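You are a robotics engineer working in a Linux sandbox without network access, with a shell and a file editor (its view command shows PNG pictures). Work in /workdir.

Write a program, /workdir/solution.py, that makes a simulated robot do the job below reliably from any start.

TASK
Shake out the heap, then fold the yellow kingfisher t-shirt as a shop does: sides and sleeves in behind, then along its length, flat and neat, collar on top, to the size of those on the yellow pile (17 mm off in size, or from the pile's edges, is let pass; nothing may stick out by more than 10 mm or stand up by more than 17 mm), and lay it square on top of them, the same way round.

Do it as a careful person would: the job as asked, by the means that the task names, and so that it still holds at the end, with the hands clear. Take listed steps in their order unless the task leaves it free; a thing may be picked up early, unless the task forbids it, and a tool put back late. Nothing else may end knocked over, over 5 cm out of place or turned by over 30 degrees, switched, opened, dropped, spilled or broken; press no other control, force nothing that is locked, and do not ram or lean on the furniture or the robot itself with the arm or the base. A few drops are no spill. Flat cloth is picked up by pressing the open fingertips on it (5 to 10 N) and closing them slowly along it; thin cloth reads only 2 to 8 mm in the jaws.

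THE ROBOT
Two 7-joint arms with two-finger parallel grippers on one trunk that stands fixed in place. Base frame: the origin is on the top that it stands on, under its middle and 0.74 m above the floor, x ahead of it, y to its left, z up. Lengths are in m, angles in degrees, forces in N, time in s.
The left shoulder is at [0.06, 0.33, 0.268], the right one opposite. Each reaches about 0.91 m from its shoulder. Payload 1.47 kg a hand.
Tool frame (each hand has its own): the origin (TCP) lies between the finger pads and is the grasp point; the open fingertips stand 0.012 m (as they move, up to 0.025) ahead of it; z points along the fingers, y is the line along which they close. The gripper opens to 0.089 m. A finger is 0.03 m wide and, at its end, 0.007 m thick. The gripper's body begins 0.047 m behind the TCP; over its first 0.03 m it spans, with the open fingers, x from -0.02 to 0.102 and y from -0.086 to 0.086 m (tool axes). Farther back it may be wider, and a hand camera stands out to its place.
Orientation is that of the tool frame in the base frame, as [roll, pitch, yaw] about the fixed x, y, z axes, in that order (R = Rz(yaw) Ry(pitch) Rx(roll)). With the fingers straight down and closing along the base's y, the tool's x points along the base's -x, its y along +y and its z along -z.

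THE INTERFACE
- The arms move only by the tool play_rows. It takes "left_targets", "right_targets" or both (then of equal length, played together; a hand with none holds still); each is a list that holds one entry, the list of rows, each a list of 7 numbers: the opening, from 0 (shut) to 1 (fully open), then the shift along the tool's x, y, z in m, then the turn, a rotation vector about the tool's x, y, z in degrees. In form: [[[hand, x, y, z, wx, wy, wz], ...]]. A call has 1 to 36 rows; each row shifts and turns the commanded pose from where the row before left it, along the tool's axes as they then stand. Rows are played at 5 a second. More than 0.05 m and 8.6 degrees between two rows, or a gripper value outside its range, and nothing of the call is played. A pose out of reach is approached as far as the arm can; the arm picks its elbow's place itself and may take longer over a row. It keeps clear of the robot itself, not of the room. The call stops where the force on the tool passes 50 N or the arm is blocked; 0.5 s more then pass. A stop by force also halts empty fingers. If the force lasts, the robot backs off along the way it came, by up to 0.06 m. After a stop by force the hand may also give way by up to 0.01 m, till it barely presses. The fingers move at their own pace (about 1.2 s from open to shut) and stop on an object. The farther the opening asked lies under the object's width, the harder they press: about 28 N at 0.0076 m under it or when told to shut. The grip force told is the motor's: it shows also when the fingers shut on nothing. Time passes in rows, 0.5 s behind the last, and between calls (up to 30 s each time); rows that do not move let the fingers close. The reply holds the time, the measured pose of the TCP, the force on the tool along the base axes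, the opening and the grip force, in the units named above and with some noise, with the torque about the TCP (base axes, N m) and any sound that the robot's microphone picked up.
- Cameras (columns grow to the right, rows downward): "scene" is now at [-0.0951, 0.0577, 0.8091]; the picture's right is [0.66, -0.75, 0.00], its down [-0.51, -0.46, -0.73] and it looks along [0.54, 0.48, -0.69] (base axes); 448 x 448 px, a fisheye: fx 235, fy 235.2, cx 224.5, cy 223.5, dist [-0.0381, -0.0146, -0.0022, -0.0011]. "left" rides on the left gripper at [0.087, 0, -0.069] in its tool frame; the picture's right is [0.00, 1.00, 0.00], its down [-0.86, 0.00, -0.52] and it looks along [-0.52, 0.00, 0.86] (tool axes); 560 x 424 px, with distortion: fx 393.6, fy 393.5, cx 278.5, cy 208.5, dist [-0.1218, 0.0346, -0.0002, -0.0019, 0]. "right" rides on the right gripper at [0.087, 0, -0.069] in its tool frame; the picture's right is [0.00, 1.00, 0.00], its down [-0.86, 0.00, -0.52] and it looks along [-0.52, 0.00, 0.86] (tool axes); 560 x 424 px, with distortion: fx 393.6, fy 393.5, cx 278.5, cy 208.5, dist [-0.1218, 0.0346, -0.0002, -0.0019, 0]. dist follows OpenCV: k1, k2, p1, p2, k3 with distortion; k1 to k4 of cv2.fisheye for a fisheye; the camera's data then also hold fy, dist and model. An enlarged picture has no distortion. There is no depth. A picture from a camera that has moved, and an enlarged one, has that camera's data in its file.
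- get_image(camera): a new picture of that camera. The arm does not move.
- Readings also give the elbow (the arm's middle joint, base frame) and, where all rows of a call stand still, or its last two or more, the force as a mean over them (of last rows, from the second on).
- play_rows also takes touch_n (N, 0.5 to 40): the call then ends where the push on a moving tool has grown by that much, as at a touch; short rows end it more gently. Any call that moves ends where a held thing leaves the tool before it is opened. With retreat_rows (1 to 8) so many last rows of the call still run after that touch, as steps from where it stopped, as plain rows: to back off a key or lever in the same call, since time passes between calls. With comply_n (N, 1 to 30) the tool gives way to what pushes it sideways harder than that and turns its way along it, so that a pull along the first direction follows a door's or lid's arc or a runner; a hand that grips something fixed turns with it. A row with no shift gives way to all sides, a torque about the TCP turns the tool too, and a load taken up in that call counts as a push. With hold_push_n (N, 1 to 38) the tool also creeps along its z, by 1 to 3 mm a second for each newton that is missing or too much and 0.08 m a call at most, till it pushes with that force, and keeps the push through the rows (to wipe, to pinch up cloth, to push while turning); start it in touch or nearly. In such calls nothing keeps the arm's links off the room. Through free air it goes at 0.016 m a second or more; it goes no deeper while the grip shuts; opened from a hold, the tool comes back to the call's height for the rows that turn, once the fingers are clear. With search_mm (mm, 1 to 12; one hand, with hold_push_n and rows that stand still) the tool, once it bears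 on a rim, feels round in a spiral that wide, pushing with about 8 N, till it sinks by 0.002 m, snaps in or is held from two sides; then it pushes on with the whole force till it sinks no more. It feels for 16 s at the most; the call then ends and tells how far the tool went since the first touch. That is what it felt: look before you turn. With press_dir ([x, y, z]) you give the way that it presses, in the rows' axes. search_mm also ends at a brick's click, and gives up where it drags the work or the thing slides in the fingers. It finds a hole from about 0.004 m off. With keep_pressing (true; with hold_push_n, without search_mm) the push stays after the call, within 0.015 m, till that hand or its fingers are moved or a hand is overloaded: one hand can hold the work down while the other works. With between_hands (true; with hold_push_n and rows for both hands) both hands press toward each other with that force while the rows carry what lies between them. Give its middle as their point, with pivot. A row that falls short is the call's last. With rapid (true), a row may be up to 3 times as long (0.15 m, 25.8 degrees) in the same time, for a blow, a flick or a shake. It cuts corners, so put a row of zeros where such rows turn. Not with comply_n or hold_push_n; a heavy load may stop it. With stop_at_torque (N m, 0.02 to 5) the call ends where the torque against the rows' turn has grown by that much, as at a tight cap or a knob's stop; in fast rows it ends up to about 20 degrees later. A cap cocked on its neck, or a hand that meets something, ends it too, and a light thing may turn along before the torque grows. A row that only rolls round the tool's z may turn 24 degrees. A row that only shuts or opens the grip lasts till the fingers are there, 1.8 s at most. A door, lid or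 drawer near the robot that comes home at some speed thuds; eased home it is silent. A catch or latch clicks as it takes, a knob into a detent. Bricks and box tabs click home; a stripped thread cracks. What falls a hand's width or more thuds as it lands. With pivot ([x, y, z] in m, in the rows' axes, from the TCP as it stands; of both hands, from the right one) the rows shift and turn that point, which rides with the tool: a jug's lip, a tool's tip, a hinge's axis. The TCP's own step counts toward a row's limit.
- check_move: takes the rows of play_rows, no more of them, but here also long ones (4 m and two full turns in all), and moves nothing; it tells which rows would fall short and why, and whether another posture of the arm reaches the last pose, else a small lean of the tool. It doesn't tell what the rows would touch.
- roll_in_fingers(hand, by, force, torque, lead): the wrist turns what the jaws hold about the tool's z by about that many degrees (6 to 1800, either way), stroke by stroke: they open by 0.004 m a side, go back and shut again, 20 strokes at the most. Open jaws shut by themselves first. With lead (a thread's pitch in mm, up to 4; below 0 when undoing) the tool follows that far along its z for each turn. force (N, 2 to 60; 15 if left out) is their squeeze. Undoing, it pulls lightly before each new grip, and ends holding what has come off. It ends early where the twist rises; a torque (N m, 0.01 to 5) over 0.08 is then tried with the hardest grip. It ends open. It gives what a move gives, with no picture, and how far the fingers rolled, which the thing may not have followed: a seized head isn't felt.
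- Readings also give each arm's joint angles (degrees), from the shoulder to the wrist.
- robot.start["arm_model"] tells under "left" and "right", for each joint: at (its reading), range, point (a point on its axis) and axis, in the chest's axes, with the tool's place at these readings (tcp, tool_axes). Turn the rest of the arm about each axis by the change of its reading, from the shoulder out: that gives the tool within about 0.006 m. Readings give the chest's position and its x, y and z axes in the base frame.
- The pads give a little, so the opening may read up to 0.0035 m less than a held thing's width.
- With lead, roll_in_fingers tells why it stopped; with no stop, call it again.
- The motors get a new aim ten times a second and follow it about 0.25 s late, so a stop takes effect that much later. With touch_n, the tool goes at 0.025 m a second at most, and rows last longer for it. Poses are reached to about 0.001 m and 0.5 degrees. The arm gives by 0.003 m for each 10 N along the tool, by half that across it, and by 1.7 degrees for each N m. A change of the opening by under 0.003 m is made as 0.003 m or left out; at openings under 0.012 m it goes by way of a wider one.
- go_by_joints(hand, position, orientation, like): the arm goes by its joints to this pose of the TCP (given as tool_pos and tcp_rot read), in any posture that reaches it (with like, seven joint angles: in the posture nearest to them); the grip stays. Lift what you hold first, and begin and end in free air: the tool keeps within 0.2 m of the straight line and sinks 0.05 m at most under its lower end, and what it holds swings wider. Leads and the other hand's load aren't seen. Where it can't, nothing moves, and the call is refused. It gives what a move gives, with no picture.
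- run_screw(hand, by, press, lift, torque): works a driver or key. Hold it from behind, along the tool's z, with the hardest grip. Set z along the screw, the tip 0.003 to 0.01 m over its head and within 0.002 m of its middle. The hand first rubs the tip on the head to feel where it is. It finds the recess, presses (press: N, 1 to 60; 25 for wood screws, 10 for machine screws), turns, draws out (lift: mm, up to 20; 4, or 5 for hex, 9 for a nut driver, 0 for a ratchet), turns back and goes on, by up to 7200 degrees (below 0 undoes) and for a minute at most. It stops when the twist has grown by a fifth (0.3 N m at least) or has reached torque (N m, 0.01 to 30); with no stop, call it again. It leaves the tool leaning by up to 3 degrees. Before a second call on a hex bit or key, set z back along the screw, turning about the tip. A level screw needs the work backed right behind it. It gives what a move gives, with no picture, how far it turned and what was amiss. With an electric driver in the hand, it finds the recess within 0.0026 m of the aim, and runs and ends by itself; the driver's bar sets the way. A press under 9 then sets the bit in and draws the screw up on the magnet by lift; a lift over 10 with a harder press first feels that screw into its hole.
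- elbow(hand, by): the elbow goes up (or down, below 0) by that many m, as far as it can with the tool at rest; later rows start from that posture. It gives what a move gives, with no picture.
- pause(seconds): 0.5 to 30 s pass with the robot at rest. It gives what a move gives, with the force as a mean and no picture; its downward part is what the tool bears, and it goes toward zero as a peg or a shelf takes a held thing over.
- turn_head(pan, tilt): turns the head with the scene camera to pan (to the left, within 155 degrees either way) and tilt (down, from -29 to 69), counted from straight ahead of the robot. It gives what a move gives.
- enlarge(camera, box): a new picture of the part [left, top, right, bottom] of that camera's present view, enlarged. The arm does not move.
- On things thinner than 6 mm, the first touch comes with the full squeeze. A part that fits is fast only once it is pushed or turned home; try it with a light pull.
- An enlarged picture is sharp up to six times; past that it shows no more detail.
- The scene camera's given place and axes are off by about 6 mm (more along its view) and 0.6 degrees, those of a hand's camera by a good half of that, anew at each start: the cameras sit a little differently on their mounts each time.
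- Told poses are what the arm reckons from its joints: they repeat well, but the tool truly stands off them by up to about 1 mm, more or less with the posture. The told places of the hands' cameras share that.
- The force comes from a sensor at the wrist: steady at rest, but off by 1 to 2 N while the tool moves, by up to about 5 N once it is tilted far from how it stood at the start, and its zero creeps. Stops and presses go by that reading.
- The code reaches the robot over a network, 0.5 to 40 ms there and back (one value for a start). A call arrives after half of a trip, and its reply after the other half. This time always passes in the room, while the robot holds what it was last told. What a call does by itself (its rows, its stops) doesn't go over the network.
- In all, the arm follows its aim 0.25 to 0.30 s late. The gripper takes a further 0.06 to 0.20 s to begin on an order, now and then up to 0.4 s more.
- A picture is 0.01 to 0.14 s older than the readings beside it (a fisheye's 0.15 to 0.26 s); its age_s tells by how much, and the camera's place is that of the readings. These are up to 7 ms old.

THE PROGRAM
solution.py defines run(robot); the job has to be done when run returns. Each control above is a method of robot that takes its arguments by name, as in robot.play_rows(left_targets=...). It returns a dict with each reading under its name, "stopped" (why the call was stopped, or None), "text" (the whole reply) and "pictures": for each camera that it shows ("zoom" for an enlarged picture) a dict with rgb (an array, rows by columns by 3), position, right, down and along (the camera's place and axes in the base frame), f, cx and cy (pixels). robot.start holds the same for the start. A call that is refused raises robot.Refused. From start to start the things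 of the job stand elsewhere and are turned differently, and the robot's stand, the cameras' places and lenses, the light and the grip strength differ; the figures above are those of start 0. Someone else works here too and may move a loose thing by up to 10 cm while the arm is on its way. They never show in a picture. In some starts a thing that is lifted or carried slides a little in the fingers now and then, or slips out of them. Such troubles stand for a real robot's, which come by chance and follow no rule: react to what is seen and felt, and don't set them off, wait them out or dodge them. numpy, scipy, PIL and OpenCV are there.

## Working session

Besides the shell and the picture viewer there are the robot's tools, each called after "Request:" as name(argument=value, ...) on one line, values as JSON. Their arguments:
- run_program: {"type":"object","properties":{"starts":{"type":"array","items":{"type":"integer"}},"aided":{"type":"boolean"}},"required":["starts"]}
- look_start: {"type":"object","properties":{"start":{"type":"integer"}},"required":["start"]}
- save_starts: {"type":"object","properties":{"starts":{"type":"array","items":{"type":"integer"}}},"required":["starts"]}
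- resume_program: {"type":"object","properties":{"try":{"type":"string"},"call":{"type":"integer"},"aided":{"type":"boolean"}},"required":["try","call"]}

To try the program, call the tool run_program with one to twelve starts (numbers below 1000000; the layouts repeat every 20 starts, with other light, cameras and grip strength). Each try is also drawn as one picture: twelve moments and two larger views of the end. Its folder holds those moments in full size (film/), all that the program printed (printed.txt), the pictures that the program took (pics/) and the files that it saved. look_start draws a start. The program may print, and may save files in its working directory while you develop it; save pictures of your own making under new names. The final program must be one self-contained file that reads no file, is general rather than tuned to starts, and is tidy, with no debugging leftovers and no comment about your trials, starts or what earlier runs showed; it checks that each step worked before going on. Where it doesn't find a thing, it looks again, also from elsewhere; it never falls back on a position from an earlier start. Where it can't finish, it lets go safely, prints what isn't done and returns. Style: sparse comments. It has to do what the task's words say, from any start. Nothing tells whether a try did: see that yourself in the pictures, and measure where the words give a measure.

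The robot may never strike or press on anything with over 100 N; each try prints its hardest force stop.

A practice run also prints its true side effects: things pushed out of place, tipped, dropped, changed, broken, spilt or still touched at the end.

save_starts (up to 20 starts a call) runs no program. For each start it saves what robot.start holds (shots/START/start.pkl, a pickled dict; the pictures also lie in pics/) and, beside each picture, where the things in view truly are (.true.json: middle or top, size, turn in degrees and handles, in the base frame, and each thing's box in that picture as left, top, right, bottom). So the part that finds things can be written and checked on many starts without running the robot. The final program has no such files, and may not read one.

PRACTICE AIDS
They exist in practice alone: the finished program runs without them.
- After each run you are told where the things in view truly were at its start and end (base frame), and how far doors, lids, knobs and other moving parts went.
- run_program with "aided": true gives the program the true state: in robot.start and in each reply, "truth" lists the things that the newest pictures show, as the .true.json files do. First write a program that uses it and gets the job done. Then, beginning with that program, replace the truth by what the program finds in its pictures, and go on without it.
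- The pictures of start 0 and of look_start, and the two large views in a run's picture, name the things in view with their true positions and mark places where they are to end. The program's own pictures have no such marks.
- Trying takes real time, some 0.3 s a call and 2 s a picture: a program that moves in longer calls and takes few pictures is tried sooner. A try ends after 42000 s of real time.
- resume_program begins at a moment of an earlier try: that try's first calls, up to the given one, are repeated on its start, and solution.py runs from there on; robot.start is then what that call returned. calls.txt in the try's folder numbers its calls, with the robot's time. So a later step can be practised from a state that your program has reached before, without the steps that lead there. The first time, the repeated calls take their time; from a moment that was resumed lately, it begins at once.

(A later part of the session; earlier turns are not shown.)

```bash
cd /workdir && ls runs/045_start*; cat dev/sum.sh; for d in runs/045_start*; do echo == $d; grep -n -i -E "stop|UPSET|MISS|under |before " $d/log.txt | cut -c1-220; done
```

```text
runs/045_start601:
calls.txt
film.png
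log.txt
printed.txt
solution.py

runs/045_start604:
calls.txt
film.png
log.txt
printed.txt
solution.py

runs/045_start608:
calls.txt
film.png
log.txt
printed.txt
solution.py

runs/045_start609:
calls.txt
film.png
log.txt
printed.txt
solution.py

runs/045_start614:
calls.txt
film.png
log.txt
printed.txt
solution.py

runs/045_start617:
calls.txt
film.png
log.txt
printed.txt
solution.py
#!/bin/sh
# short log
for d in "$@"; do echo "=== $d"; grep -v "^STATE" $d/log.txt | grep -vE "^    [lr] |rooms|^stage room 0.(0[1-9]|1|00[4-9])|^    T|^(left|right)_|chest|head pan|joints allow|## (pressed|shut|survey|patted|drawn|half|folded|collar|laid|lifted|released|end)|^calib|^ *-?[0-9.]+ .*\]$|^height|^\[\{|^held|^hem now|^before crease|misfit 0.3|^wood scene 0.[01]|^clearance 0.[1-9]|## felt" | sed -E 's/ real=[0-9]+//; s/\{.left.: \(\[.*//' | uniq | cut -c1-230; done
== runs/045_start601
12:STATE before spread clock 32.6 {'fix': {'scene': [-0.000128, -0.000411, -0.001656, -0.005762, -0.000806, -0.003503], 'left': [0.00106, 0.003388, -0.000723, -0.000384, -0.003727, -0.001704], 'right': [0.002971, 0.00114
94:STATE before sleeves clock 149.7 {'fix': {'scene': [-0.000128, -0.000411, -0.001656, -0.005762, -0.000806, -0.003503], 'left': [0.00106, 0.003388, -0.000723, -0.000384, -0.003727, -0.001704], 'right': [0.002971, 0.001
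101:STATE before right clock 163.3 {'fix': {'scene': [-0.000128, -0.000411, -0.001656, -0.005762, -0.000806, -0.003503], 'left': [0.00106, 0.003388, -0.000723, -0.000384, -0.003727, -0.001704], 'right': [0.002971, 0.0011
135:STATE before left clock 201.3 {'fix': {'scene': [-0.000128, -0.000411, -0.001656, -0.005762, -0.000806, -0.003503], 'left': [0.00106, 0.003388, -0.000723, -0.000384, -0.003727, -0.001704], 'right': [0.002971, 0.00114
176:STATE before up clock 243.3 {'fix': {'scene': [-0.000128, -0.000411, -0.001656, -0.005762, -0.000806, -0.003503], 'left': [0.00106, 0.003388, -0.000723, -0.000384, -0.003727, -0.001704], 'right': [0.002971, 0.001146,
216:before crease [0.23538694 0.00996161] -3.73166586105177 0.22053374889515728
222:STATE before stack clock 302.4 {'fix': {'scene': [-0.000128, -0.000411, -0.001656, -0.005762, -0.000806, -0.003503], 'left': [0.00106, 0.003388, -0.000723, -0.000384, -0.003727, -0.001704], 'right': [0.002971, 0.0011
249:under [(1.0), (0.11580086580086581)]
250:UPSET in stack the fingers did not catch the lower half
251:## upset t=335.2 real=3185 
260:STATE before stack clock 345.1 {'fix': {'scene': [-0.000128, -0.000411, -0.001656, -0.005762, -0.000806, -0.003503], 'left': [0.00106, 0.003388, -0.000723, -0.000384, -0.003727, -0.001704], 'right': [0.002971, 0.0011
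287:under [(0.061504533202646414), (0.014073287307488051)]
301:STATE before smooth clock 387.1 {'fix': {'scene': [-0.000128, -0.000411, -0.001656, -0.005762, -0.000806, -0.003503], 'left': [0.00106, 0.003388, -0.000723, -0.000384, -0.003727, -0.001704], 'right': [0.002971, 0.001
== runs/045_start604
12:STATE before spread clock 32.5 {'fix': {'scene': [0.002482, -0.001944, -0.007656, 0.006386, -0.006228, 0.006602], 'left': [0.002962, -0.003947, -0.004189, 0.002409, -0.003984, -0.000147], 'right': [0.004968, -0.000891
90:STATE before sleeves clock 150.3 {'fix': {'scene': [0.002482, -0.001944, -0.007656, 0.006386, -0.006228, 0.006602], 'left': [0.002962, -0.003947, -0.004189, 0.002409, -0.003984, -0.000147], 'right': [0.004968, -0.0008
97:STATE before right clock 163.6 {'fix': {'scene': [0.002482, -0.001944, -0.007656, 0.006386, -0.006228, 0.006602], 'left': [0.002962, -0.003947, -0.004189, 0.002409, -0.003984, -0.000147], 'right': [0.004968, -0.000891
130:STATE before left clock 198.7 {'fix': {'scene': [0.002482, -0.001944, -0.007656, 0.006386, -0.006228, 0.006602], 'left': [0.002962, -0.003947, -0.004189, 0.002409, -0.003984, -0.000147], 'right': [0.004968, -0.000891
163:STATE before up clock 237.1 {'fix': {'scene': [0.002482, -0.001944, -0.007656, 0.006386, -0.006228, 0.006602], 'left': [0.002962, -0.003947, -0.004189, 0.002409, -0.003984, -0.000147], 'right': [0.004968, -0.000891, 
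195:before crease [ 0.22868662 -0.02420594] -3.91396619009668 0.22673257233237473
201:STATE before stack clock 291.4 {'fix': {'scene': [0.002482, -0.001944, -0.007656, 0.006386, -0.006228, 0.006602], 'left': [0.002962, -0.003947, -0.004189, 0.002409, -0.003984, -0.000147], 'right': [0.004968, -0.00089
220:STOPPED clock: 318.6
242:stops so far: 1, the hardest at 67 N
243:stopped in row 5 (right hand): the force on the tool passed its limit at 67 N (the readings are from after the stop); the commanded pose is now the measured one
252:under [(0.0), (0.0)]
266:STATE before smooth clock 334.6 {'fix': {'scene': [0.002482, -0.001944, -0.007656, 0.006386, -0.006228, 0.006602], 'left': [0.002962, -0.003947, -0.004189, 0.002409, -0.003984, -0.000147], 'right': [0.004968, -0.0008
== runs/045_start608
12:STATE before spread clock 33.4 {'fix': {'scene': [0.007478, -0.002907, -0.011145, 0.003029, 9.9e-05, -0.004368], 'left': [0.000901, 0.001684, 0.004922, -0.001345, 0.004712, -0.003909], 'right': [-0.001585, 0.000889, 0
67:STATE before sleeves clock 109.6 {'fix': {'scene': [0.007478, -0.002907, -0.011145, 0.003029, 9.9e-05, -0.004368], 'left': [0.000901, 0.001684, 0.004922, -0.001345, 0.004712, -0.003909], 'right': [-0.001585, 0.000889,
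74:STATE before right clock 123.8 {'fix': {'scene': [0.007478, -0.002907, -0.011145, 0.003029, 9.9e-05, -0.004368], 'left': [0.000901, 0.001684, 0.004922, -0.001345, 0.004712, -0.003909], 'right': [-0.001585, 0.000889, 0
108:STATE before left clock 160.5 {'fix': {'scene': [0.007478, -0.002907, -0.011145, 0.003029, 9.9e-05, -0.004368], 'left': [0.000901, 0.001684, 0.004922, -0.001345, 0.004712, -0.003909], 'right': [-0.001585, 0.000889, 0
149:STATE before up clock 203.8 {'fix': {'scene': [0.007478, -0.002907, -0.011145, 0.003029, 9.9e-05, -0.004368], 'left': [0.000901, 0.001684, 0.004922, -0.001345, 0.004712, -0.003909], 'right': [-0.001585, 0.000889, 0.0
177:STOPPED clock: 233.1
205:before crease [ 0.22368281 -0.02848686] -7.728076799156665 0.22647570579756127
211:STATE before stack clock 257.3 {'fix': {'scene': [0.007478, -0.002907, -0.011145, 0.003029, 9.9e-05, -0.004368], 'left': [0.000901, 0.001684, 0.004922, -0.001345, 0.004712, -0.003909], 'right': [-0.001585, 0.000889, 
230:STOPPED clock: 285.3
252:stops so far: 1, the hardest at 59 N
253:stopped in row 4 (right hand): the force on the tool passed its limit at 59 N (the readings are from after the stop); the commanded pose is now the measured one
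262:under [(0.0006850879196163508), (0.0)]
276:STATE before smooth clock 301.8 {'fix': {'scene': [0.007478, -0.002907, -0.011145, 0.003029, 9.9e-05, -0.004368], 'left': [0.000901, 0.001684, 0.004922, -0.001345, 0.004712, -0.003909], 'right': [-0.001585, 0.000889,
== runs/045_start609
12:STATE before spread clock 32.4 {'fix': {'scene': [0.002684, 0.00114, -0.00607, 0.003768, 0.007145, 0.004725], 'left': [0.002339, -0.000288, 0.004631, 0.003775, -0.002217, -0.003599], 'right': [-0.00093, 0.003298, -0.0
75:STOPPED clock: 124.0
97:stops so far: 1, the hardest at 51 N
98:stopped in row 6 (left hand): the force on the tool passed its limit at 51 N (the readings are from after the stop); the commanded pose is now the measured one
122:STATE before sleeves clock 150.4 {'fix': {'scene': [0.002684, 0.00114, -0.00607, 0.003768, 0.007145, 0.004725], 'left': [0.002339, -0.000288, 0.004631, 0.003775, -0.002217, -0.003599], 'right': [-0.00093, 0.003298, -
129:STATE before right clock 166.4 {'fix': {'scene': [0.002684, 0.00114, -0.00607, 0.003768, 0.007145, 0.004725], 'left': [0.002339, -0.000288, 0.004631, 0.003775, -0.002217, -0.003599], 'right': [-0.00093, 0.003298, -0.
162:STATE before left clock 203.3 {'fix': {'scene': [0.002684, 0.00114, -0.00607, 0.003768, 0.007145, 0.004725], 'left': [0.002339, -0.000288, 0.004631, 0.003775, -0.002217, -0.003599], 'right': [-0.00093, 0.003298, -0.0
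195:STATE before up clock 241.8 {'fix': {'scene': [0.002684, 0.00114, -0.00607, 0.003768, 0.007145, 0.004725], 'left': [0.002339, -0.000288, 0.004631, 0.003775, -0.002217, -0.003599], 'right': [-0.00093, 0.003298, -0.004
227:before crease [ 0.22755017 -0.01841986] 1.0036813848743154 0.22771866984388112
233:STATE before stack clock 297.6 {'fix': {'scene': [0.002684, 0.00114, -0.00607, 0.003768, 0.007145, 0.004725], 'left': [0.002339, -0.000288, 0.004631, 0.003775, -0.002217, -0.003599], 'right': [-0.00093, 0.003298, -0.
252:STOPPED clock: 325.4
274:stops so far: 2, the hardest at 76 N
275:stopped in row 4 (right hand): the force on the tool passed its limit at 76 N (the readings are from after the stop); the commanded pose is now the measured one
276:STOPPED clock: 326.4
298:stops so far: 3, the hardest at 95 N
299:stopped in row 3 (right hand): the force on the tool passed its limit at 95 N (the readings are from after the stop); the commanded pose is now the measured one
300:UPSET in stack a move ended early (stopped in row 3 (right hand): the force on the tool passed its limit at 95 N (the readings are from after the stop); the commanded pose is now the measured one)
301:## upset t=326.4 real=2806 stop=stopped in row 3 (right hand): the force on the tool passed its limit at 95 N (the readings are from after the stop); the commanded pose is now the measured one
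310:STATE before stack clock 337.4 {'fix': {'scene': [0.002684, 0.00114, -0.00607, 0.003768, 0.007145, 0.004725], 'left': [0.002339, -0.000288, 0.004631, 0.003775, -0.002217, -0.003599], 'right': [-0.00093, 0.003298, -0.
329:STOPPED clock: 362.8
351:stops so far: 4, the hardest at 95 N
352:stopped in row 4 (right hand): the force on the tool passed its limit at 60 N (the readings are from after the stop); the commanded pose is now the measured one
353:STOPPED clock: 363.9
375:stops so far: 5, the hardest at 95 N
376:stopped in row 3 (right hand): the force on the tool passed its limit at 68 N (the readings are from after the stop); the commanded pose is now the measured one
377:UPSET in stack a move ended early (stopped in row 3 (right hand): the force on the tool passed its limit at 68 N (the readings are from after the stop); the commanded pose is now the measured one)
378:## upset t=363.9 real=3082 stop=stopped in row 3 (right hand): the force on the tool passed its limit at 68 N (the readings are from after the stop); the commanded pose is now the measured one
387:STATE before stack clock 375.1 {'fix': {'scene': [0.002684, 0.00114, -0.00607, 0.003768, 0.007145, 0.004725], 'left': [0.002339, -0.000288, 0.004631, 0.003775, -0.002217, -0.003599], 'right': [-0.00093, 0.003298, -0.
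406:STOPPED clock: 400.9
428:stops so far: 6, the hardest at 95 N
429:stopped in row 4 (right hand): the force on the tool passed its limit at 73 N (the readings are from after the stop); the commanded pose is now the measured one
430:STOPPED clock: 402.2
452:stops so far: 7, the hardest at 95 N
453:stopped in row 4 (right hand): the force on the tool passed its limit at 55 N (the readings are from after the stop); the commanded pose is now the measured one
454:UPSET in stack a move ended early (stopped in row 4 (right hand): the force on the tool passed its limit at 55 N (the readings are from after the stop); the commanded pose is now the measured one)
455:## upset t=402.2 real=3377 stop=stopped in row 4 (right hand): the force on the tool passed its limit at 55 N (the readings are from after the stop); the commanded pose is now the measured one
464:STATE before stack clock 414.2 {'fix': {'scene': [0.002684, 0.00114, -0.00607, 0.003768, 0.007145, 0.004725], 'left': [0.002339, -0.000288, 0.004631, 0.003775, -0.002217, -0.003599], 'right': [-0.00093, 0.003298, -0.
483:STOPPED clock: 438.2
505:stops so far: 8, the hardest at 95 N
506:stopped in row 4 (right hand): the force on the tool passed its limit at 68 N (the readings are from after the stop); the commanded pose is now the measured one
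515:under [(0.0), (0.035211267605633804)]
529:STATE before smooth clock 455.7 {'fix': {'scene': [0.002684, 0.00114, -0.00607, 0.003768, 0.007145, 0.004725], 'left': [0.002339, -0.000288, 0.004631, 0.003775, -0.002217, -0.003599], 'right': [-0.00093, 0.003298, -0
== runs/045_start614
12:STATE before spread clock 32.3 {'fix': {'scene': [0.001685, 0.00191, -0.009109, 0.011148, -0.003943, 0.00037], 'left': [-0.000216, 0.002174, -0.002259, -0.000955, 0.001306, 0.005057], 'right': [0.000183, 0.000594, 0.0
67:STATE before sleeves clock 107.6 {'fix': {'scene': [0.001685, 0.00191, -0.009109, 0.011148, -0.003943, 0.00037], 'left': [-0.000216, 0.002174, -0.002259, -0.000955, 0.001306, 0.005057], 'right': [0.000183, 0.000594, 0
74:STATE before right clock 122.0 {'fix': {'scene': [0.001685, 0.00191, -0.009109, 0.011148, -0.003943, 0.00037], 'left': [-0.000216, 0.002174, -0.002259, -0.000955, 0.001306, 0.005057], 'right': [0.000183, 0.000594, 0.0
107:STATE before left clock 161.1 {'fix': {'scene': [0.001685, 0.00191, -0.009109, 0.011148, -0.003943, 0.00037], 'left': [-0.000216, 0.002174, -0.002259, -0.000955, 0.001306, 0.005057], 'right': [0.000183, 0.000594, 0.0
140:STATE before up clock 199.8 {'fix': {'scene': [0.001685, 0.00191, -0.009109, 0.011148, -0.003943, 0.00037], 'left': [-0.000216, 0.002174, -0.002259, -0.000955, 0.001306, 0.005057], 'right': [0.000183, 0.000594, 0.005
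172:before crease [ 0.23992663 -0.01896888] -4.267791087933509 0.2176346653081584
178:STATE before stack clock 254.2 {'fix': {'scene': [0.001685, 0.00191, -0.009109, 0.011148, -0.003943, 0.00037], 'left': [-0.000216, 0.002174, -0.002259, -0.000955, 0.001306, 0.005057], 'right': [0.000183, 0.000594, 0.
197:STOPPED clock: 281.2
219:stops so far: 1, the hardest at 74 N
220:stopped in row 4 (right hand): the force on the tool passed its limit at 74 N (the readings are from after the stop); the commanded pose is now the measured one
221:STOPPED clock: 282.3
243:stops so far: 2, the hardest at 74 N
244:stopped in row 4 (right hand): the force on the tool passed its limit at 66 N (the readings are from after the stop); the commanded pose is now the measured one
245:UPSET in stack a move ended early (stopped in row 4 (right hand): the force on the tool passed its limit at 66 N (the readings are from after the stop); the commanded pose is now the measured one)
246:## upset t=282.3 real=2267 stop=stopped in row 4 (right hand): the force on the tool passed its limit at 66 N (the readings are from after the stop); the commanded pose is now the measured one
255:STATE before stack clock 294.1 {'fix': {'scene': [0.001685, 0.00191, -0.009109, 0.011148, -0.003943, 0.00037], 'left': [-0.000216, 0.002174, -0.002259, -0.000955, 0.001306, 0.005057], 'right': [0.000183, 0.000594, 0.
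274:STOPPED clock: 318.7
296:stops so far: 3, the hardest at 76 N
297:stopped in row 4 (right hand): the force on the tool passed its limit at 76 N (the readings are from after the stop); the commanded pose is now the measured one
298:STOPPED clock: 319.8
320:stops so far: 4, the hardest at 78 N
321:stopped in row 3 (right hand): the force on the tool passed its limit at 78 N (the readings are from after the stop); the commanded pose is now the measured one
322:UPSET in stack a move ended early (stopped in row 3 (right hand): the force on the tool passed its limit at 78 N (the readings are from after the stop); the commanded pose is now the measured one)
323:## upset t=319.8 real=2552 stop=stopped in row 3 (right hand): the force on the tool passed its limit at 78 N (the readings are from after the stop); the commanded pose is now the measured one
332:STATE before stack clock 331.3 {'fix': {'scene': [0.001685, 0.00191, -0.009109, 0.011148, -0.003943, 0.00037], 'left': [-0.000216, 0.002174, -0.002259, -0.000955, 0.001306, 0.005057], 'right': [0.000183, 0.000594, 0.
351:STOPPED clock: 354.5
373:stops so far: 5, the hardest at 82 N
374:stopped in row 4 (right hand): the force on the tool passed its limit at 82 N (the readings are from after the stop); the commanded pose is now the measured one
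375:STOPPED clock: 355.6
397:stops so far: 6, the hardest at 82 N
398:stopped in row 4 (right hand): the force on the tool passed its limit at 54 N (the readings are from after the stop); the commanded pose is now the measured one
399:UPSET in stack a move ended early (stopped in row 4 (right hand): the force on the tool passed its limit at 54 N (the readings are from after the stop); the commanded pose is now the measured one)
400:## upset t=355.6 real=2836 stop=stopped in row 4 (right hand): the force on the tool passed its limit at 54 N (the readings are from after the stop); the commanded pose is now the measured one
409:STATE before stack clock 366.9 {'fix': {'scene': [0.001685, 0.00191, -0.009109, 0.011148, -0.003943, 0.00037], 'left': [-0.000216, 0.002174, -0.002259, -0.000955, 0.001306, 0.005057], 'right': [0.000183, 0.000594, 0.
428:STOPPED clock: 390.3
450:stops so far: 7, the hardest at 82 N
451:stopped in row 4 (right hand): the force on the tool passed its limit at 81 N (the readings are from after the stop); the commanded pose is now the measured one
452:STOPPED clock: 391.3
474:stops so far: 8, the hardest at 88 N
475:stopped in row 3 (right hand): the force on the tool passed its limit at 88 N (the readings are from after the stop); the commanded pose is now the measured one
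476:UPSET in stack a move ended early (stopped in row 3 (right hand): the force on the tool passed its limit at 88 N (the readings are from after the stop); the commanded pose is now the measured one)
477:## upset t=391.3 real=3101 stop=stopped in row 3 (right hand): the force on the tool passed its limit at 88 N (the readings are from after the stop); the commanded pose is now the measured one
481:GAVE UP a move ended early (stopped in row 3 (right hand): the force on the tool passed its limit at 88 N (the readings are from after the stop); the commanded pose is now the measured one)
== runs/045_start617
12:STATE before spread clock 33.5 {'fix': {'scene': [-0.003979, -0.002671, 0.004423, 0.000307, 0.005572, 0.009354], 'left': [0.002975, 0.003029, 0.003109, -0.003021, 0.000749, -0.010316], 'right': [-0.002259, 0.001034, -
90:STATE before sleeves clock 144.3 {'fix': {'scene': [-0.003979, -0.002671, 0.004423, 0.000307, 0.005572, 0.009354], 'left': [0.002975, 0.003029, 0.003109, -0.003021, 0.000749, -0.010316], 'right': [-0.002259, 0.001034,
97:STATE before right clock 158.5 {'fix': {'scene': [-0.003979, -0.002671, 0.004423, 0.000307, 0.005572, 0.009354], 'left': [0.002975, 0.003029, 0.003109, -0.003021, 0.000749, -0.010316], 'right': [-0.002259, 0.001034, -
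130:STATE before left clock 194.8 {'fix': {'scene': [-0.003979, -0.002671, 0.004423, 0.000307, 0.005572, 0.009354], 'left': [0.002975, 0.003029, 0.003109, -0.003021, 0.000749, -0.010316], 'right': [-0.002259, 0.001034, -
163:STATE before up clock 232.5 {'fix': {'scene': [-0.003979, -0.002671, 0.004423, 0.000307, 0.005572, 0.009354], 'left': [0.002975, 0.003029, 0.003109, -0.003021, 0.000749, -0.010316], 'right': [-0.002259, 0.001034, -0.
191:STOPPED clock: 259.6
219:before crease [ 0.22347755 -0.03064061] -3.8108172893494094 0.2249760987641852
225:STATE before stack clock 283.6 {'fix': {'scene': [-0.003979, -0.002671, 0.004423, 0.000307, 0.005572, 0.009354], 'left': [0.002975, 0.003029, 0.003109, -0.003021, 0.000749, -0.010316], 'right': [-0.002259, 0.001034, 
244:STOPPED clock: 310.6
266:stops so far: 1, the hardest at 59 N
267:stopped in row 4 (right hand): the force on the tool passed its limit at 59 N (the readings are from after the stop); the commanded pose is now the measured one
268:STOPPED clock: 311.6
290:stops so far: 2, the hardest at 79 N
291:stopped in row 3 (right hand): the force on the tool passed its limit at 79 N (the readings are from after the stop); the commanded pose is now the measured one
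292:UPSET in stack a move ended early (stopped in row 3 (right hand): the force on the tool passed its limit at 79 N (the readings are from after the stop); the commanded pose is now the measured one)
293:## upset t=311.6 real=2783 stop=stopped in row 3 (right hand): the force on the tool passed its limit at 79 N (the readings are from after the stop); the commanded pose is now the measured one
302:STATE before stack clock 322.6 {'fix': {'scene': [-0.003979, -0.002671, 0.004423, 0.000307, 0.005572, 0.009354], 'left': [0.002975, 0.003029, 0.003109, -0.003021, 0.000749, -0.010316], 'right': [-0.002259, 0.001034, 
321:STOPPED clock: 347.0
343:stops so far: 3, the hardest at 79 N
344:stopped in row 4 (right hand): the force on the tool passed its limit at 76 N (the readings are from after the stop); the commanded pose is now the measured one
353:under [(0.04024191672481973), (0.0939183987682833)]
358:UPSET in stack the fingers did not catch all layers
359:## upset t=352.7 real=3210 
363:STATE before spread clock 359.2 {'fix': {'scene': [-0.003979, -0.002671, 0.004423, 0.000307, 0.005572, 0.009354], 'left': [0.002975, 0.003029, 0.003109, -0.003021, 0.000749, -0.010316], 'right': [-0.002259, 0.001034,
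390:MISS ['left']
529:UPSET in spread the shirt was moved
530:## upset t=574.6 real=5211 
534:STATE before spread clock 577.7 {'fix': {'scene': [-0.003979, -0.002671, 0.004423, 0.000307, 0.005572, 0.009354], 'left': [0.002975, 0.003029, 0.003109, -0.003021, 0.000749, -0.010316], 'right': [-0.002259, 0.001034,
669:STATE before sleeves clock 734.9 {'fix': {'scene': [-0.003979, -0.002671, 0.004423, 0.000307, 0.005572, 0.009354], 'left': [0.002975, 0.003029, 0.003109, -0.003021, 0.000749, -0.010316], 'right': [-0.002259, 0.001034
676:STATE before right clock 749.7 {'fix': {'scene': [-0.003979, -0.002671, 0.004423, 0.000307, 0.005572, 0.009354], 'left': [0.002975, 0.003029, 0.003109, -0.003021, 0.000749, -0.010316], 'right': [-0.002259, 0.001034, 
710:STATE before left clock 784.7 {'fix': {'scene': [-0.003979, -0.002671, 0.004423, 0.000307, 0.005572, 0.009354], 'left': [0.002975, 0.003029, 0.003109, -0.003021, 0.000749, -0.010316], 'right': [-0.002259, 0.001034, -
751:STATE before up clock 824.7 {'fix': {'scene': [-0.003979, -0.002671, 0.004423, 0.000307, 0.005572, 0.009354], 'left': [0.002975, 0.003029, 0.003109, -0.003021, 0.000749, -0.010316], 'right': [-0.002259, 0.001034, -0.
787:STOPPED clock: 854.6
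810:stops so far: 3, the hardest at 79 N
816:before crease [ 0.23526462 -0.05185731] -3.0000335920358445 0.2236059369445368
822:STATE before stack clock 878.8 {'fix': {'scene': [-0.003979, -0.002671, 0.004423, 0.000307, 0.005572, 0.009354], 'left': [0.002975, 0.003029, 0.003109, -0.003021, 0.000749, -0.010316], 'right': [-0.002259, 0.001034, 
849:under [(0.0), (0.0)]
863:STATE before smooth clock 923.5 {'fix': {'scene': [-0.003979, -0.002671, 0.004423, 0.000307, 0.005572, 0.009354], 'left': [0.002975, 0.003029, 0.003109, -0.003021, 0.000749, -0.010316], 'right': [-0.002259, 0.001034,
```

```bash
cd /workdir && cat dev/base.py; cat dev/dbg.py; cat dev/main.py
```

```text
import collections
import contextlib
import copy
import itertools
import math
import numpy as np
import cv2
from scipy import ndimage
from scipy.optimize import least_squares
from scipy.spatial import cKDTree
from scipy.spatial.transform import Rotation as Rot

HANDS = ("left", "right")
SIDE = {"left": 1, "right": -1}
SHOULDER = {"left": np.array([0.06, 0.33]), "right": np.array([0.06, -0.33])}
WALL_X = -0.115
TIP = 0.025
FULL = 0.0887
EYE = np.array([0.087, 0, -0.069])
EYE_AXES = np.array([[0, 1, 0], [-0.856, 0, -0.517], [-0.517, 0, 0.856]])
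DOWN = np.diag([-1.0, 1.0, -1.0])
HEM_HALF = 0.158
OTHER = {"left": "right", "right": "left"}
JAW = 0.03
MIDDLE_Y = -0.012
CUFF_SLACK, HEM_SLACK = 0.004, -0.002
NARROWER = np.array([0.006, 0.011])
SKEW = 18
THIN, LAYERED, HEAPED, FOLDED = (3, 3), (4, 10), (8, 12), (12, 12)
RETRIES, ROUNDS = 8, 16
BOARD_RIM = 0.052
LOOKOUTS = [(0.35, 0.41), (0.35, 0.65), (0.38, -0.2), (0.36, 0.1)]
OUTWARD = [(0.26, 0.47, -20), (0.25, 0.38, -20), (0.38, 0.26, -10), (0.53, 0.19, 0), (0.49, 0.12, 0), (0.45, 0.04, 0)]
INWARD = [(0.58, 0.42, 10), (0.58, 0.3, 10), (0.4, 0.2, -10), (0.23, 0.2, -28), (0.25, 0.04, -25)]
ASIDE = [(-0.13, 0.46, 40), (-0.125, 0.33, 28), (-0.06, 0.2, 15), (0.04, 0.09, 5), (0.118, 0.042, 0)]
SLEEVE_PATS = [(0.099, 0.022), (0.134, 0.022), (0.169, 0.022), (0.119, 0.067), (0.154, 0.067), (0.189, 0.067), (0.139, 0.112), (0.174, 0.112)]
UP, YAW = np.eye(7)[2:4]


class Upset(Exception):
    """A step did not go as it should have."""


class Unreachable(Upset):
    """No posture of the arms suits a move."""


class Hitch(Upset):
    """An upset that may have left the shirt as it was."""


class Stopped(Hitch):
    """A move ended early."""


def rz(deg):
    return Rot.from_euler("z", deg, degrees=True).as_matrix()


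def about(axis, deg):
    axis = np.asarray(axis, float)
    return Rot.from_rotvec(axis / np.linalg.norm(axis) * math.radians(deg)).as_matrix()


def frame(yaw, lean_x=0.0, lean_y=0.0):
    """Tool axes: fingers down and turned by yaw, then swung toward +x and +y by the leans."""
    return Rot.from_rotvec([lean_y, -lean_x, 0], degrees=True).as_matrix() @ rz(yaw) @ DOWN


def unit(deg):
    return np.array([math.cos(math.radians(deg)), math.sin(math.radians(deg))])


def heading(v):
    return math.degrees(math.atan2(v[1], v[0]))


def lean_of(r):
    z = r[:, 2]
    return z[:2] / max(np.hypot(z[0], z[1]), 1e-9) * math.degrees(math.acos(np.clip(-z[2], -1, 1)))


def yaw_of(r, lean):
    return heading(-((frame(0, *lean) @ DOWN).T @ r[:, 0]))


def nearest(angle, to, period=360.0):
    return angle + period * round((to - angle) / period)


class Cam:
    def __init__(self, pic, name, opening=0.0):
        self.name = name
        self.rgb = np.asarray(pic["rgb"])
        self.pos = np.array(pic["position"], float)
        u, _, vt = np.linalg.svd(np.array([pic["right"], pic["down"], pic["along"]], float))
        self.R = u @ vt
        self.f = np.array([pic["f"], pic.get("fy", pic["f"])], float)
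        self.c = np.array([pic["cx"], pic["cy"]], float)
        self.model = pic.get("model")
        self.dist = np.array(pic.get("dist", [0] * 5), float)
        self.clear = np.ones(self.rgb.shape[:2], np.uint8)
        if name != "scene":
            self.hide_fingers(opening)

    def hide_fingers(self, opening):
        tip = TIP - 0.013 * (opening / FULL) ** 3 + 0.003
        for s in (1, -1):
            box = [[x, s * (opening / 2 + y), z] for x in (-0.03, 0.017)
                   for y, z in ((-0.003, tip), (0.011, tip), (-0.003, -0.035), (0.035, -0.02), (0.045, -0.035))]
            px = self.project(self.pos + (np.array(box) - EYE) @ EYE_AXES.T @ self.R)
            cv2.fillConvexPoly(self.clear, cv2.convexHull(px.round().astype(np.int32)), 0)

    def corrected(self, fix):
        """fix: shift (m) and turn (rad) of the mount, in camera axes for a hand and base axes for the head."""
        axes = np.eye(3) if self.name == "scene" else self.R.T
        cam = copy.copy(self)
        cam.pos = self.pos + axes @ fix[:3]
        cam.R = self.R @ Rot.from_rotvec(axes @ fix[3:]).as_matrix().T
        return cam

    def project(self, pts):
        q = (np.asarray(pts, float) - self.pos) @ self.R.T
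        k = self.dist
        z = np.maximum(q[..., 2], 1e-6)
        x, y = q[..., 0] / z, q[..., 1] / z
        r2 = x * x + y * y
        if self.model == "fisheye":
            r = np.sqrt(r2) + 1e-12
            t = np.arctan(r)
            s = t * (1 + k[0] * t**2 + k[1] * t**4 + k[2] * t**6 + k[3] * t**8) / r
            u, v = x * s, y * s
        else:
            r2 = np.minimum(r2, 2.0)
            s = 1 + k[0] * r2 + k[1] * r2**2 + k[4] * r2**3
            u = x * s + 2 * k[2] * x * y + k[3] * (r2 + 2 * x * x)
            v = y * s + k[2] * (r2 + 2 * y * y) + 2 * k[3] * x * y
        return np.stack([u, v], -1) * self.f + self.c

    def rays(self, px):
        px = np.asarray(px, float).reshape(-1, 1, 2)
        K = np.array([[self.f[0], 0, self.c[0]], [0, self.f[1], self.c[1]], [0, 0, 1]])
        if self.model == "fisheye":
            n = cv2.fisheye.undistortPoints(px, K, self.dist[:4])
        else:
            n = cv2.undistortPointsIter(px, K, self.dist, None, None, (3, 20, 1e-9))
        d = np.c_[n.reshape(-1, 2), np.ones(len(px))] @ self.R
        return d / np.linalg.norm(d, axis=1, keepdims=True)

    def on_plane(self, px, z=0.0):
        d = self.rays(px)
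        return self.pos + d * ((z - self.pos[2]) / d[:, 2])[:, None]


class Bot:
    """A hand's pose is [x, y, z, yaw, lean_x, lean_y, grip]; its yaw runs on without wrapping."""

    def __init__(self, robot):
        self.robot = robot
        self.last = dict(robot.start)
        chest = np.array(self.last["chest position"], float)
        self.arms = {h: Arm(h, self.last.get("arm_model", MODEL)[h], chest) for h in HANDS}
        self.grip, self.aim, self.head = {}, {}, None
        self.twists, self.shunned = dict.fromkeys(HANDS, np.inf), []
        self.fix = {name: np.zeros(6) for name in ("scene", *HANDS)}
        for h in HANDS:
            g = self.opening(h) / FULL
            self.grip[h] = min(g, 1.0) if g > 0.2 else 0.0

    def pos(self, h):
        return np.array(self.last[h + "_tool_pos"], float)

    def rot(self, h):
        return Rot.from_euler("xyz", self.last[h + "_tcp_rot"], degrees=True).as_matrix()

    def force(self, h):
        return np.array(self.last[h + "_ft_force"], float)

    def opening(self, h):
        return float(self.last[h + "_opening"])

    def pose(self, h):
        """Where the hand is; while it is pushed off its aim, that aim."""
        aim = self.aim.get(h)
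        if aim is not None and np.linalg.norm(self.force(h)) > 2 and np.linalg.norm(aim[:3] - self.pos(h)) < 0.01:
            return aim.copy()
        p, r = self.pos(h), self.rot(h)
        lean = lean_of(r)
        mid = heading(p[:2] - SHOULDER[h]) + 180 + SIDE[h] * self.last[h + "_joint angles"][6]
        return np.array([*p, nearest(yaw_of(r, lean), mid), *lean, self.grip[h]])

    def take(self, reply):
        self.last.update(reply)
        return reply

    def play(self, paths, **opts):
        """paths: hand -> poses, one a row."""
        n = max(map(len, paths.values()))
        paths = {h: [self.pose(h), *p] + [p[-1]] * (n - len(p)) for h, p in paths.items()}
        for h, path in paths.items():
            elbow = self.arms[h].follow(np.array([self.last[h + "_joint angles"]]), path, [0])[1][0, :, Arm.ELBOW, 0]
            if elbow.min() < min(WALL_X - 0.01, elbow[0] - 0.003):
                log("ELBOW", h, elbow.round(3))
                raise Upset("the elbow would come too near the wall")
        for i in range(0, n, 36):
            args = {}
            for h, path in paths.items():
                rows = []
                for a, b in zip(path[i:i + 36], path[i + 1:i + 37]):
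                    r = frame(*a[3:6])
                    turn = Rot.from_matrix(r.T @ frame(*b[3:6])).as_rotvec(degrees=True)
                    rows.append([float(v) for v in (np.clip(b[6], 0, 1), *r.T @ (b[:3] - a[:3]), *turn)])
                args[h + "_targets"] = [rows]
                self.grip[h], self.aim[h] = rows[-1][0], np.array(b)
            reply = self.take(self.robot.play_rows(**args, **opts))
            short = max(np.linalg.norm(self.aim[h][:3] - self.pos(h)) for h in paths)
            if short > 0.008 and not reply["stopped"]: log("SHORT", round(short, 3), [l for l in reply["text"].split("\n") if "reach" in l])  #DBG
            if reply["stopped"] or short > 0.025:
                self.aim = {}
                if "blocked" in (reply["stopped"] or "blocked"):
                    self.shunned.append(dict(self.twists))
                log("STOPPED", reply["text"])
                raise Stopped(f"a move ended early ({reply['stopped'] or 'it fell short'})")

    def route(self, goals, step=0.048, turn=8.2, start=None):
        """Rows through the goals (hand -> pose or list of poses; nan keeps a value), the hands in step."""
        goals = {h: np.atleast_2d(np.array(g, float)) for h, g in goals.items()}
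        now = start or {h: self.pose(h) for h in goals}
        paths = {h: [] for h in goals}
        for k in range(max(map(len, goals.values()))):
            nxt, n = {}, 1
            for h, g in goals.items():
                g = g[min(k, len(g) - 1)]
                nxt[h] = np.where(np.isnan(g), now[h], g)
                d = nxt[h] - now[h]
                swing = math.hypot(abs(d[3]) + 0.3 * np.hypot(d[4], d[5]) * (abs(d[3]) > 5), np.hypot(d[4], d[5]))
                n = max(n, math.ceil(np.linalg.norm(d[:3]) / step), math.ceil(swing / turn))
            for h in goals:
                paths[h] += [now[h] + (nxt[h] - now[h]) * t / n for t in range(1, n + 1)]
            now = nxt
        return paths

    def go(self, goals, step=0.048, turn=8.2, wait=0, **opts):
        paths = self.route(goals, step, turn)
        self.play({h: p + [p[-1]] * wait for h, p in paths.items()}, **opts)

    def jump(self, h, pose, q):
        angles = Rot.from_matrix(frame(*pose[3:6])).as_euler("xyz", degrees=True)
        return self.take(self.robot.go_by_joints(hand=h, position=pose[:3].tolist(), orientation=angles.tolist(),
                                                 like=np.asarray(q, float).tolist()))

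    def plan(self, goals, flips=(0, 180)):
        goals = {h: np.array(g, float) for h, g in goals.items()}
        rows = self.route(goals, 0.04, 10, start={h: g[0] for h, g in goals.items()})
        rows = {h: [goals[h][0]] + r for h, r in rows.items()}
        return choose_postures(self.arms, rows, flips, self.shunned)

    def jumps(self, places):
        """places: hand -> pose and posture. Each arm goes by its joints as soon as the other is out of its way."""
        todo = list(places) * 2
        while todo:
            h = todo.pop(0)
            try:
                self.jump(h, *places[h])
                todo = [k for k in todo if k != h]
            except self.robot.Refused as why:
                log("REFUSED", h, why)
                if h not in todo:
                    self.go({h: places[h][0]})

    def stage(self, goals, flips=(0, 180)):
        """Goes to the first of the goals in postures that suit them all; gives the turn to add to their yaws."""
        choice, room = self.plan(goals, flips)
        log("stage room %.3f" % room, {h: (q.round().tolist(), t) for h, (q, t) in choice.items()})
        if room < -0.02:
            raise Unreachable("the shirt lies out of the arms' reach")
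        self.twists = {h: choice[h][0][2] if h in choice else np.inf for h in HANDS}
        self.jumps({h: (goals[h][0] + YAW * turn, q) for h, (q, turn) in choice.items()})
        return {h: 180 * round((self.pose(h)[3] - goals[h][0][3]) / 180) for h in goals}

    def park(self, hands=HANDS):
        rest = {h: P([0.40, 0.47 * SIDE[h]], 0.3, 180, (0, 0)) for h in hands}
        away = [h for h in hands if np.linalg.norm(self.pos(h) - rest[h][:3]) > 0.02]
        away.sort(key=lambda h: -SIDE[h] * self.pos(h)[1])
        self.jumps({h: (rest[h], [-22, -20, 0, 125, 0, 75, -22]) for h in away})

    def look(self, name):
        pic = self.robot.get_image(camera=name)["pictures"][name]
        return Cam(pic, name, self.opening(name) if name in HANDS else 0).corrected(self.fix[name])

    def zoom(self, points):
        """The head camera's enlarged picture of these places."""
        px = self.head.corrected(self.fix["scene"]).project(points)
        full = min(self.head.rgb.shape[:2])
        size = np.clip(np.ptp(px, axis=0).max() + 16, full / 5, full)
        corner = np.clip((px.min(0) + px.max(0) - size) / 2, 0, full - size)
        box = [int(c) for c in (*corner, *corner + size)]
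        return Cam(self.robot.enlarge(camera="scene", box=box)["pictures"]["zoom"], "scene").corrected(self.fix["scene"])


def P(xy=(np.nan, np.nan), z=np.nan, yaw=np.nan, lean=(np.nan, np.nan), grip=np.nan):
    return np.array([xy[0], xy[1], z, yaw, lean[0], lean[1], grip], float)

import time as _time, pickle as _pickle
_T0 = _time.time()
_STARTS = {0: [0.5007, -0.003, 0.3144], 1: [0.4618, -0.0264, 0.3261], 2: [0.4627, 0.0064, 0.3609], 3: [0.3878, -0.0519, 0.3375], 4: [0.4627, -0.0102, 0.3358], 5: [0.3859, -0.066, 0.3247], 6: [0.4627, -0.0012, 0.3509], 7: [0.3903, -0.0321, 0.3118], 8: [0.3898, -0.0339, 0.3165], 9: [0.3858, -0.0645, 0.2943], 10: [0.384, -0.0782, 0.3371], 11: [0.4601, -0.046, 0.3534], 12: [0.3847, -0.0723, 0.3281], 13: [0.4584, -0.0595, 0.2746], 14: [0.4626, -0.0163, 0.364], 15: [0.5016, -0.0277, 0.2801], 16: [0.4628, -0.008, 0.2821], 17: [0.4625, -0.0178, 0.3654], 18: [0.389, -0.0469, 0.2867], 19: [0.3897, -0.0384, 0.3253]}
_print = print
DBG = collections.deque(maxlen=3)
def log(*a):
    a = [str(x).replace('np.float64', '') for x in a]
    with open("log.txt", "a") as f:
        _print(*a, file=f)
def which(robot):
    p = np.array(robot.start["right_tool_pos"])
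    return min(_STARTS, key=lambda i: np.linalg.norm(p - _STARTS[i]))
def truth(b):
    for t in (b.last.get("truth") or []):
        if "kingfisher" in t.get("name", ""):
            return t
def show(b, tag="", q=False):
    r = b.last
    log("##", tag, "t=%.1f real=%d" % (r["clock"], _time.time() - _T0), "stop=%s" % r.get("stopped") if r.get("stopped") else "")
    for h in HANDS:
        p = b.pose(h)
        log("   ", h[0], r[h + "_tool_pos"], p[3:6].round().tolist(), "F", r[h + "_ft_force"], "op", r[h + "_opening"], r[h+"_grasp_force"], "elb", r[h+"_elbow"][0], r[h + "_joint angles"] if q else "")
    t = truth(b)
    if t: log("    T", t.get("own_corners"), "neck", t.get("neck"), "open", t.get("lies_open"), "top", t.get("top_z"))
MODEL = {'left': {'at': [48.9, -33.88, -26.42, 123.46, -14.38, 87.72, -152.88], 'range': [[-175.0, 175.0], [-116.0, 118.0], [-175.0, 175.0], [-3.0, 181.0], [-175.0, 175.0], [-95.0, 178.0], [-175.0, 175.0]], 'point': [[0.06, 0.33, 0.0], [0.06, 0.33, 0.0], [-0.0474, 0.4531, 0.2433], [-0.0041, 0.439, 0.2695], [0.3121, 0.2989, 0.3303], [0.3121, 0.2989, 0.3303], [0.3796, 0.2643, 0.2332]], 'axis': [[0.0, 0.0, -1.0], [0.7536, 0.6574, 0.0], [0.3664, -0.42, -0.8303], [0.4321, 0.8671, -0.248], [-0.8895, 0.4551, 0.0414], [0.4555, 0.8903, 0.0002], [0.0014, -0.0009, 1.0]], 'slides': [False, False, False, False, False, False, False], 'tcp': [0.3794, 0.2645, 0.0834], 'tool_axes': [[-1.0, -0.0005, 0.0014], [-0.0005, 1.0, 0.0009], [-0.0014, 0.0009, -1.0]]}, 'right': {'at': [25.79, 4.89, 11.9, 95.12, -0.98, 80.08, -142.15], 'range': [[-175.0, 175.0], [-116.0, 118.0], [-175.0, 175.0], [-3.0, 181.0], [-175.0, 175.0], [-95.0, 178.0], [-175.0, 175.0]], 'point': [[0.06, -0.33, 0.0], [0.06, -0.33, 0.0], [0.0825, -0.3191, 0.292], [0.1239, -0.2871, 0.2876], [0.4018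, -0.0731, 0.305], [0.4018, -0.0731, 0.305], [0.4618, -0.0265, 0.208]], 'axis': [[0.0, 0.0, 1.0], [-0.4351, 0.9004, 0.0], [0.0768, 0.0371, 0.9964], [-0.6107, 0.7917, 0.0176], [0.7781, 0.6041, -0.1721], [-0.6131, 0.79, 0.0008], [-0.0004, 0.0007, -1.0]], 'slides': [False, False, False, False, False, False, False], 'tcp': [0.4617, -0.0264, 0.0582], 'tool_axes': [[-1.0, 0.0006, 0.0004], [0.0006, 1.0, 0.0007], [-0.0004, 0.0007, -1.0]]}}
def dbg_look(b, h):
    b.look(h)

def dump(job, tag):
    p = job.pile
    log("STATE", tag, repr(dict(fix={k: v.round(6).tolist() for k, v in job.fix.items()},
        pile=[p.frame.origin.round(5).tolist(), round(float(p.frame.angle), 3), *map(float, p[1:])], under=job.lower_half and float(job.lower_half))))

def report(job):
    ts = job.last.get("truth") or []
    t = truth(job); p = [x for x in ts if x["name"].startswith("folded")]
    if t and p:
        p = max(p, key=lambda x: x["centre"][2]); f = Frame(p["centre"][:2], p["yaw"] - 90)
        log("REPORT pile", p["centre"], p["yaw"], "corners", (f.of(np.array(t["corners"])[:, :2]) * 1000).round().tolist(),
            "neck", (f.of(t["neck"][:2]) * 1000).round(), "own", (f.of(np.array(t["own_corners"])[:, :2]) * 1000).round().tolist(), "top", t["top_z"], "centre", (f.of(t["centre"][:2]) * 1000).round(), t["centre"][2])

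def end_views(job):
    C = job.pile.frame.origin
    job.look_down(C, [90])
    job.stage({"left": [P(C + [0, -0.25], 0.11, 270, (0, 85), 0.34)] * 2}, (0,)); job.look("left")
    show(job, "end"); report(job)
    job.park()

SPOIL = (1, 4, 9)
NAMES = "spread sleeves right left up stack smooth views".split()

def run(robot):
    global RETRIES, ROUNDS
    RETRIES, ROUNDS = 3, 8
    job = Folder(robot); job.spoil = which(robot) in SPOIL
    job.first, job.final = NAMES.index(FROM), NAMES.index(TO)
    if STATES:
        STATE = min(STATES, key=lambda s: abs(s[0] - robot.start['clock']))[1]
        job.head = job.look("scene"); job.shakes = 1
        job.fix = {k: np.array(v) for k, v in STATE["fix"].items()}
        o, a, *rest = STATE["pile"]; job.pile = Pile(Frame(o, a), *rest)
        job.lower_half = STATE.get("under") or 0.205
        if FROM == "sleeves": job.survey()
    else:
        job.tune_cameras(); job.find_pile(); log([t for t in job.last.get("truth") or [] if t["name"].startswith("folded")][-1:])
    try:
        job.fold_and_stack()
        if job.final >= 6:
            dump(job, "before smooth clock %.1f" % job.last["clock"])
            job.smooth(); end_views(job); log("FAULTS", job.faults())
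        else:
            job.survey()
    except (Upset, robot.Refused) as why:
        log("GAVE UP", why); job.let_go()
    dump(job, "end clock %.1f" % job.last["clock"])
```

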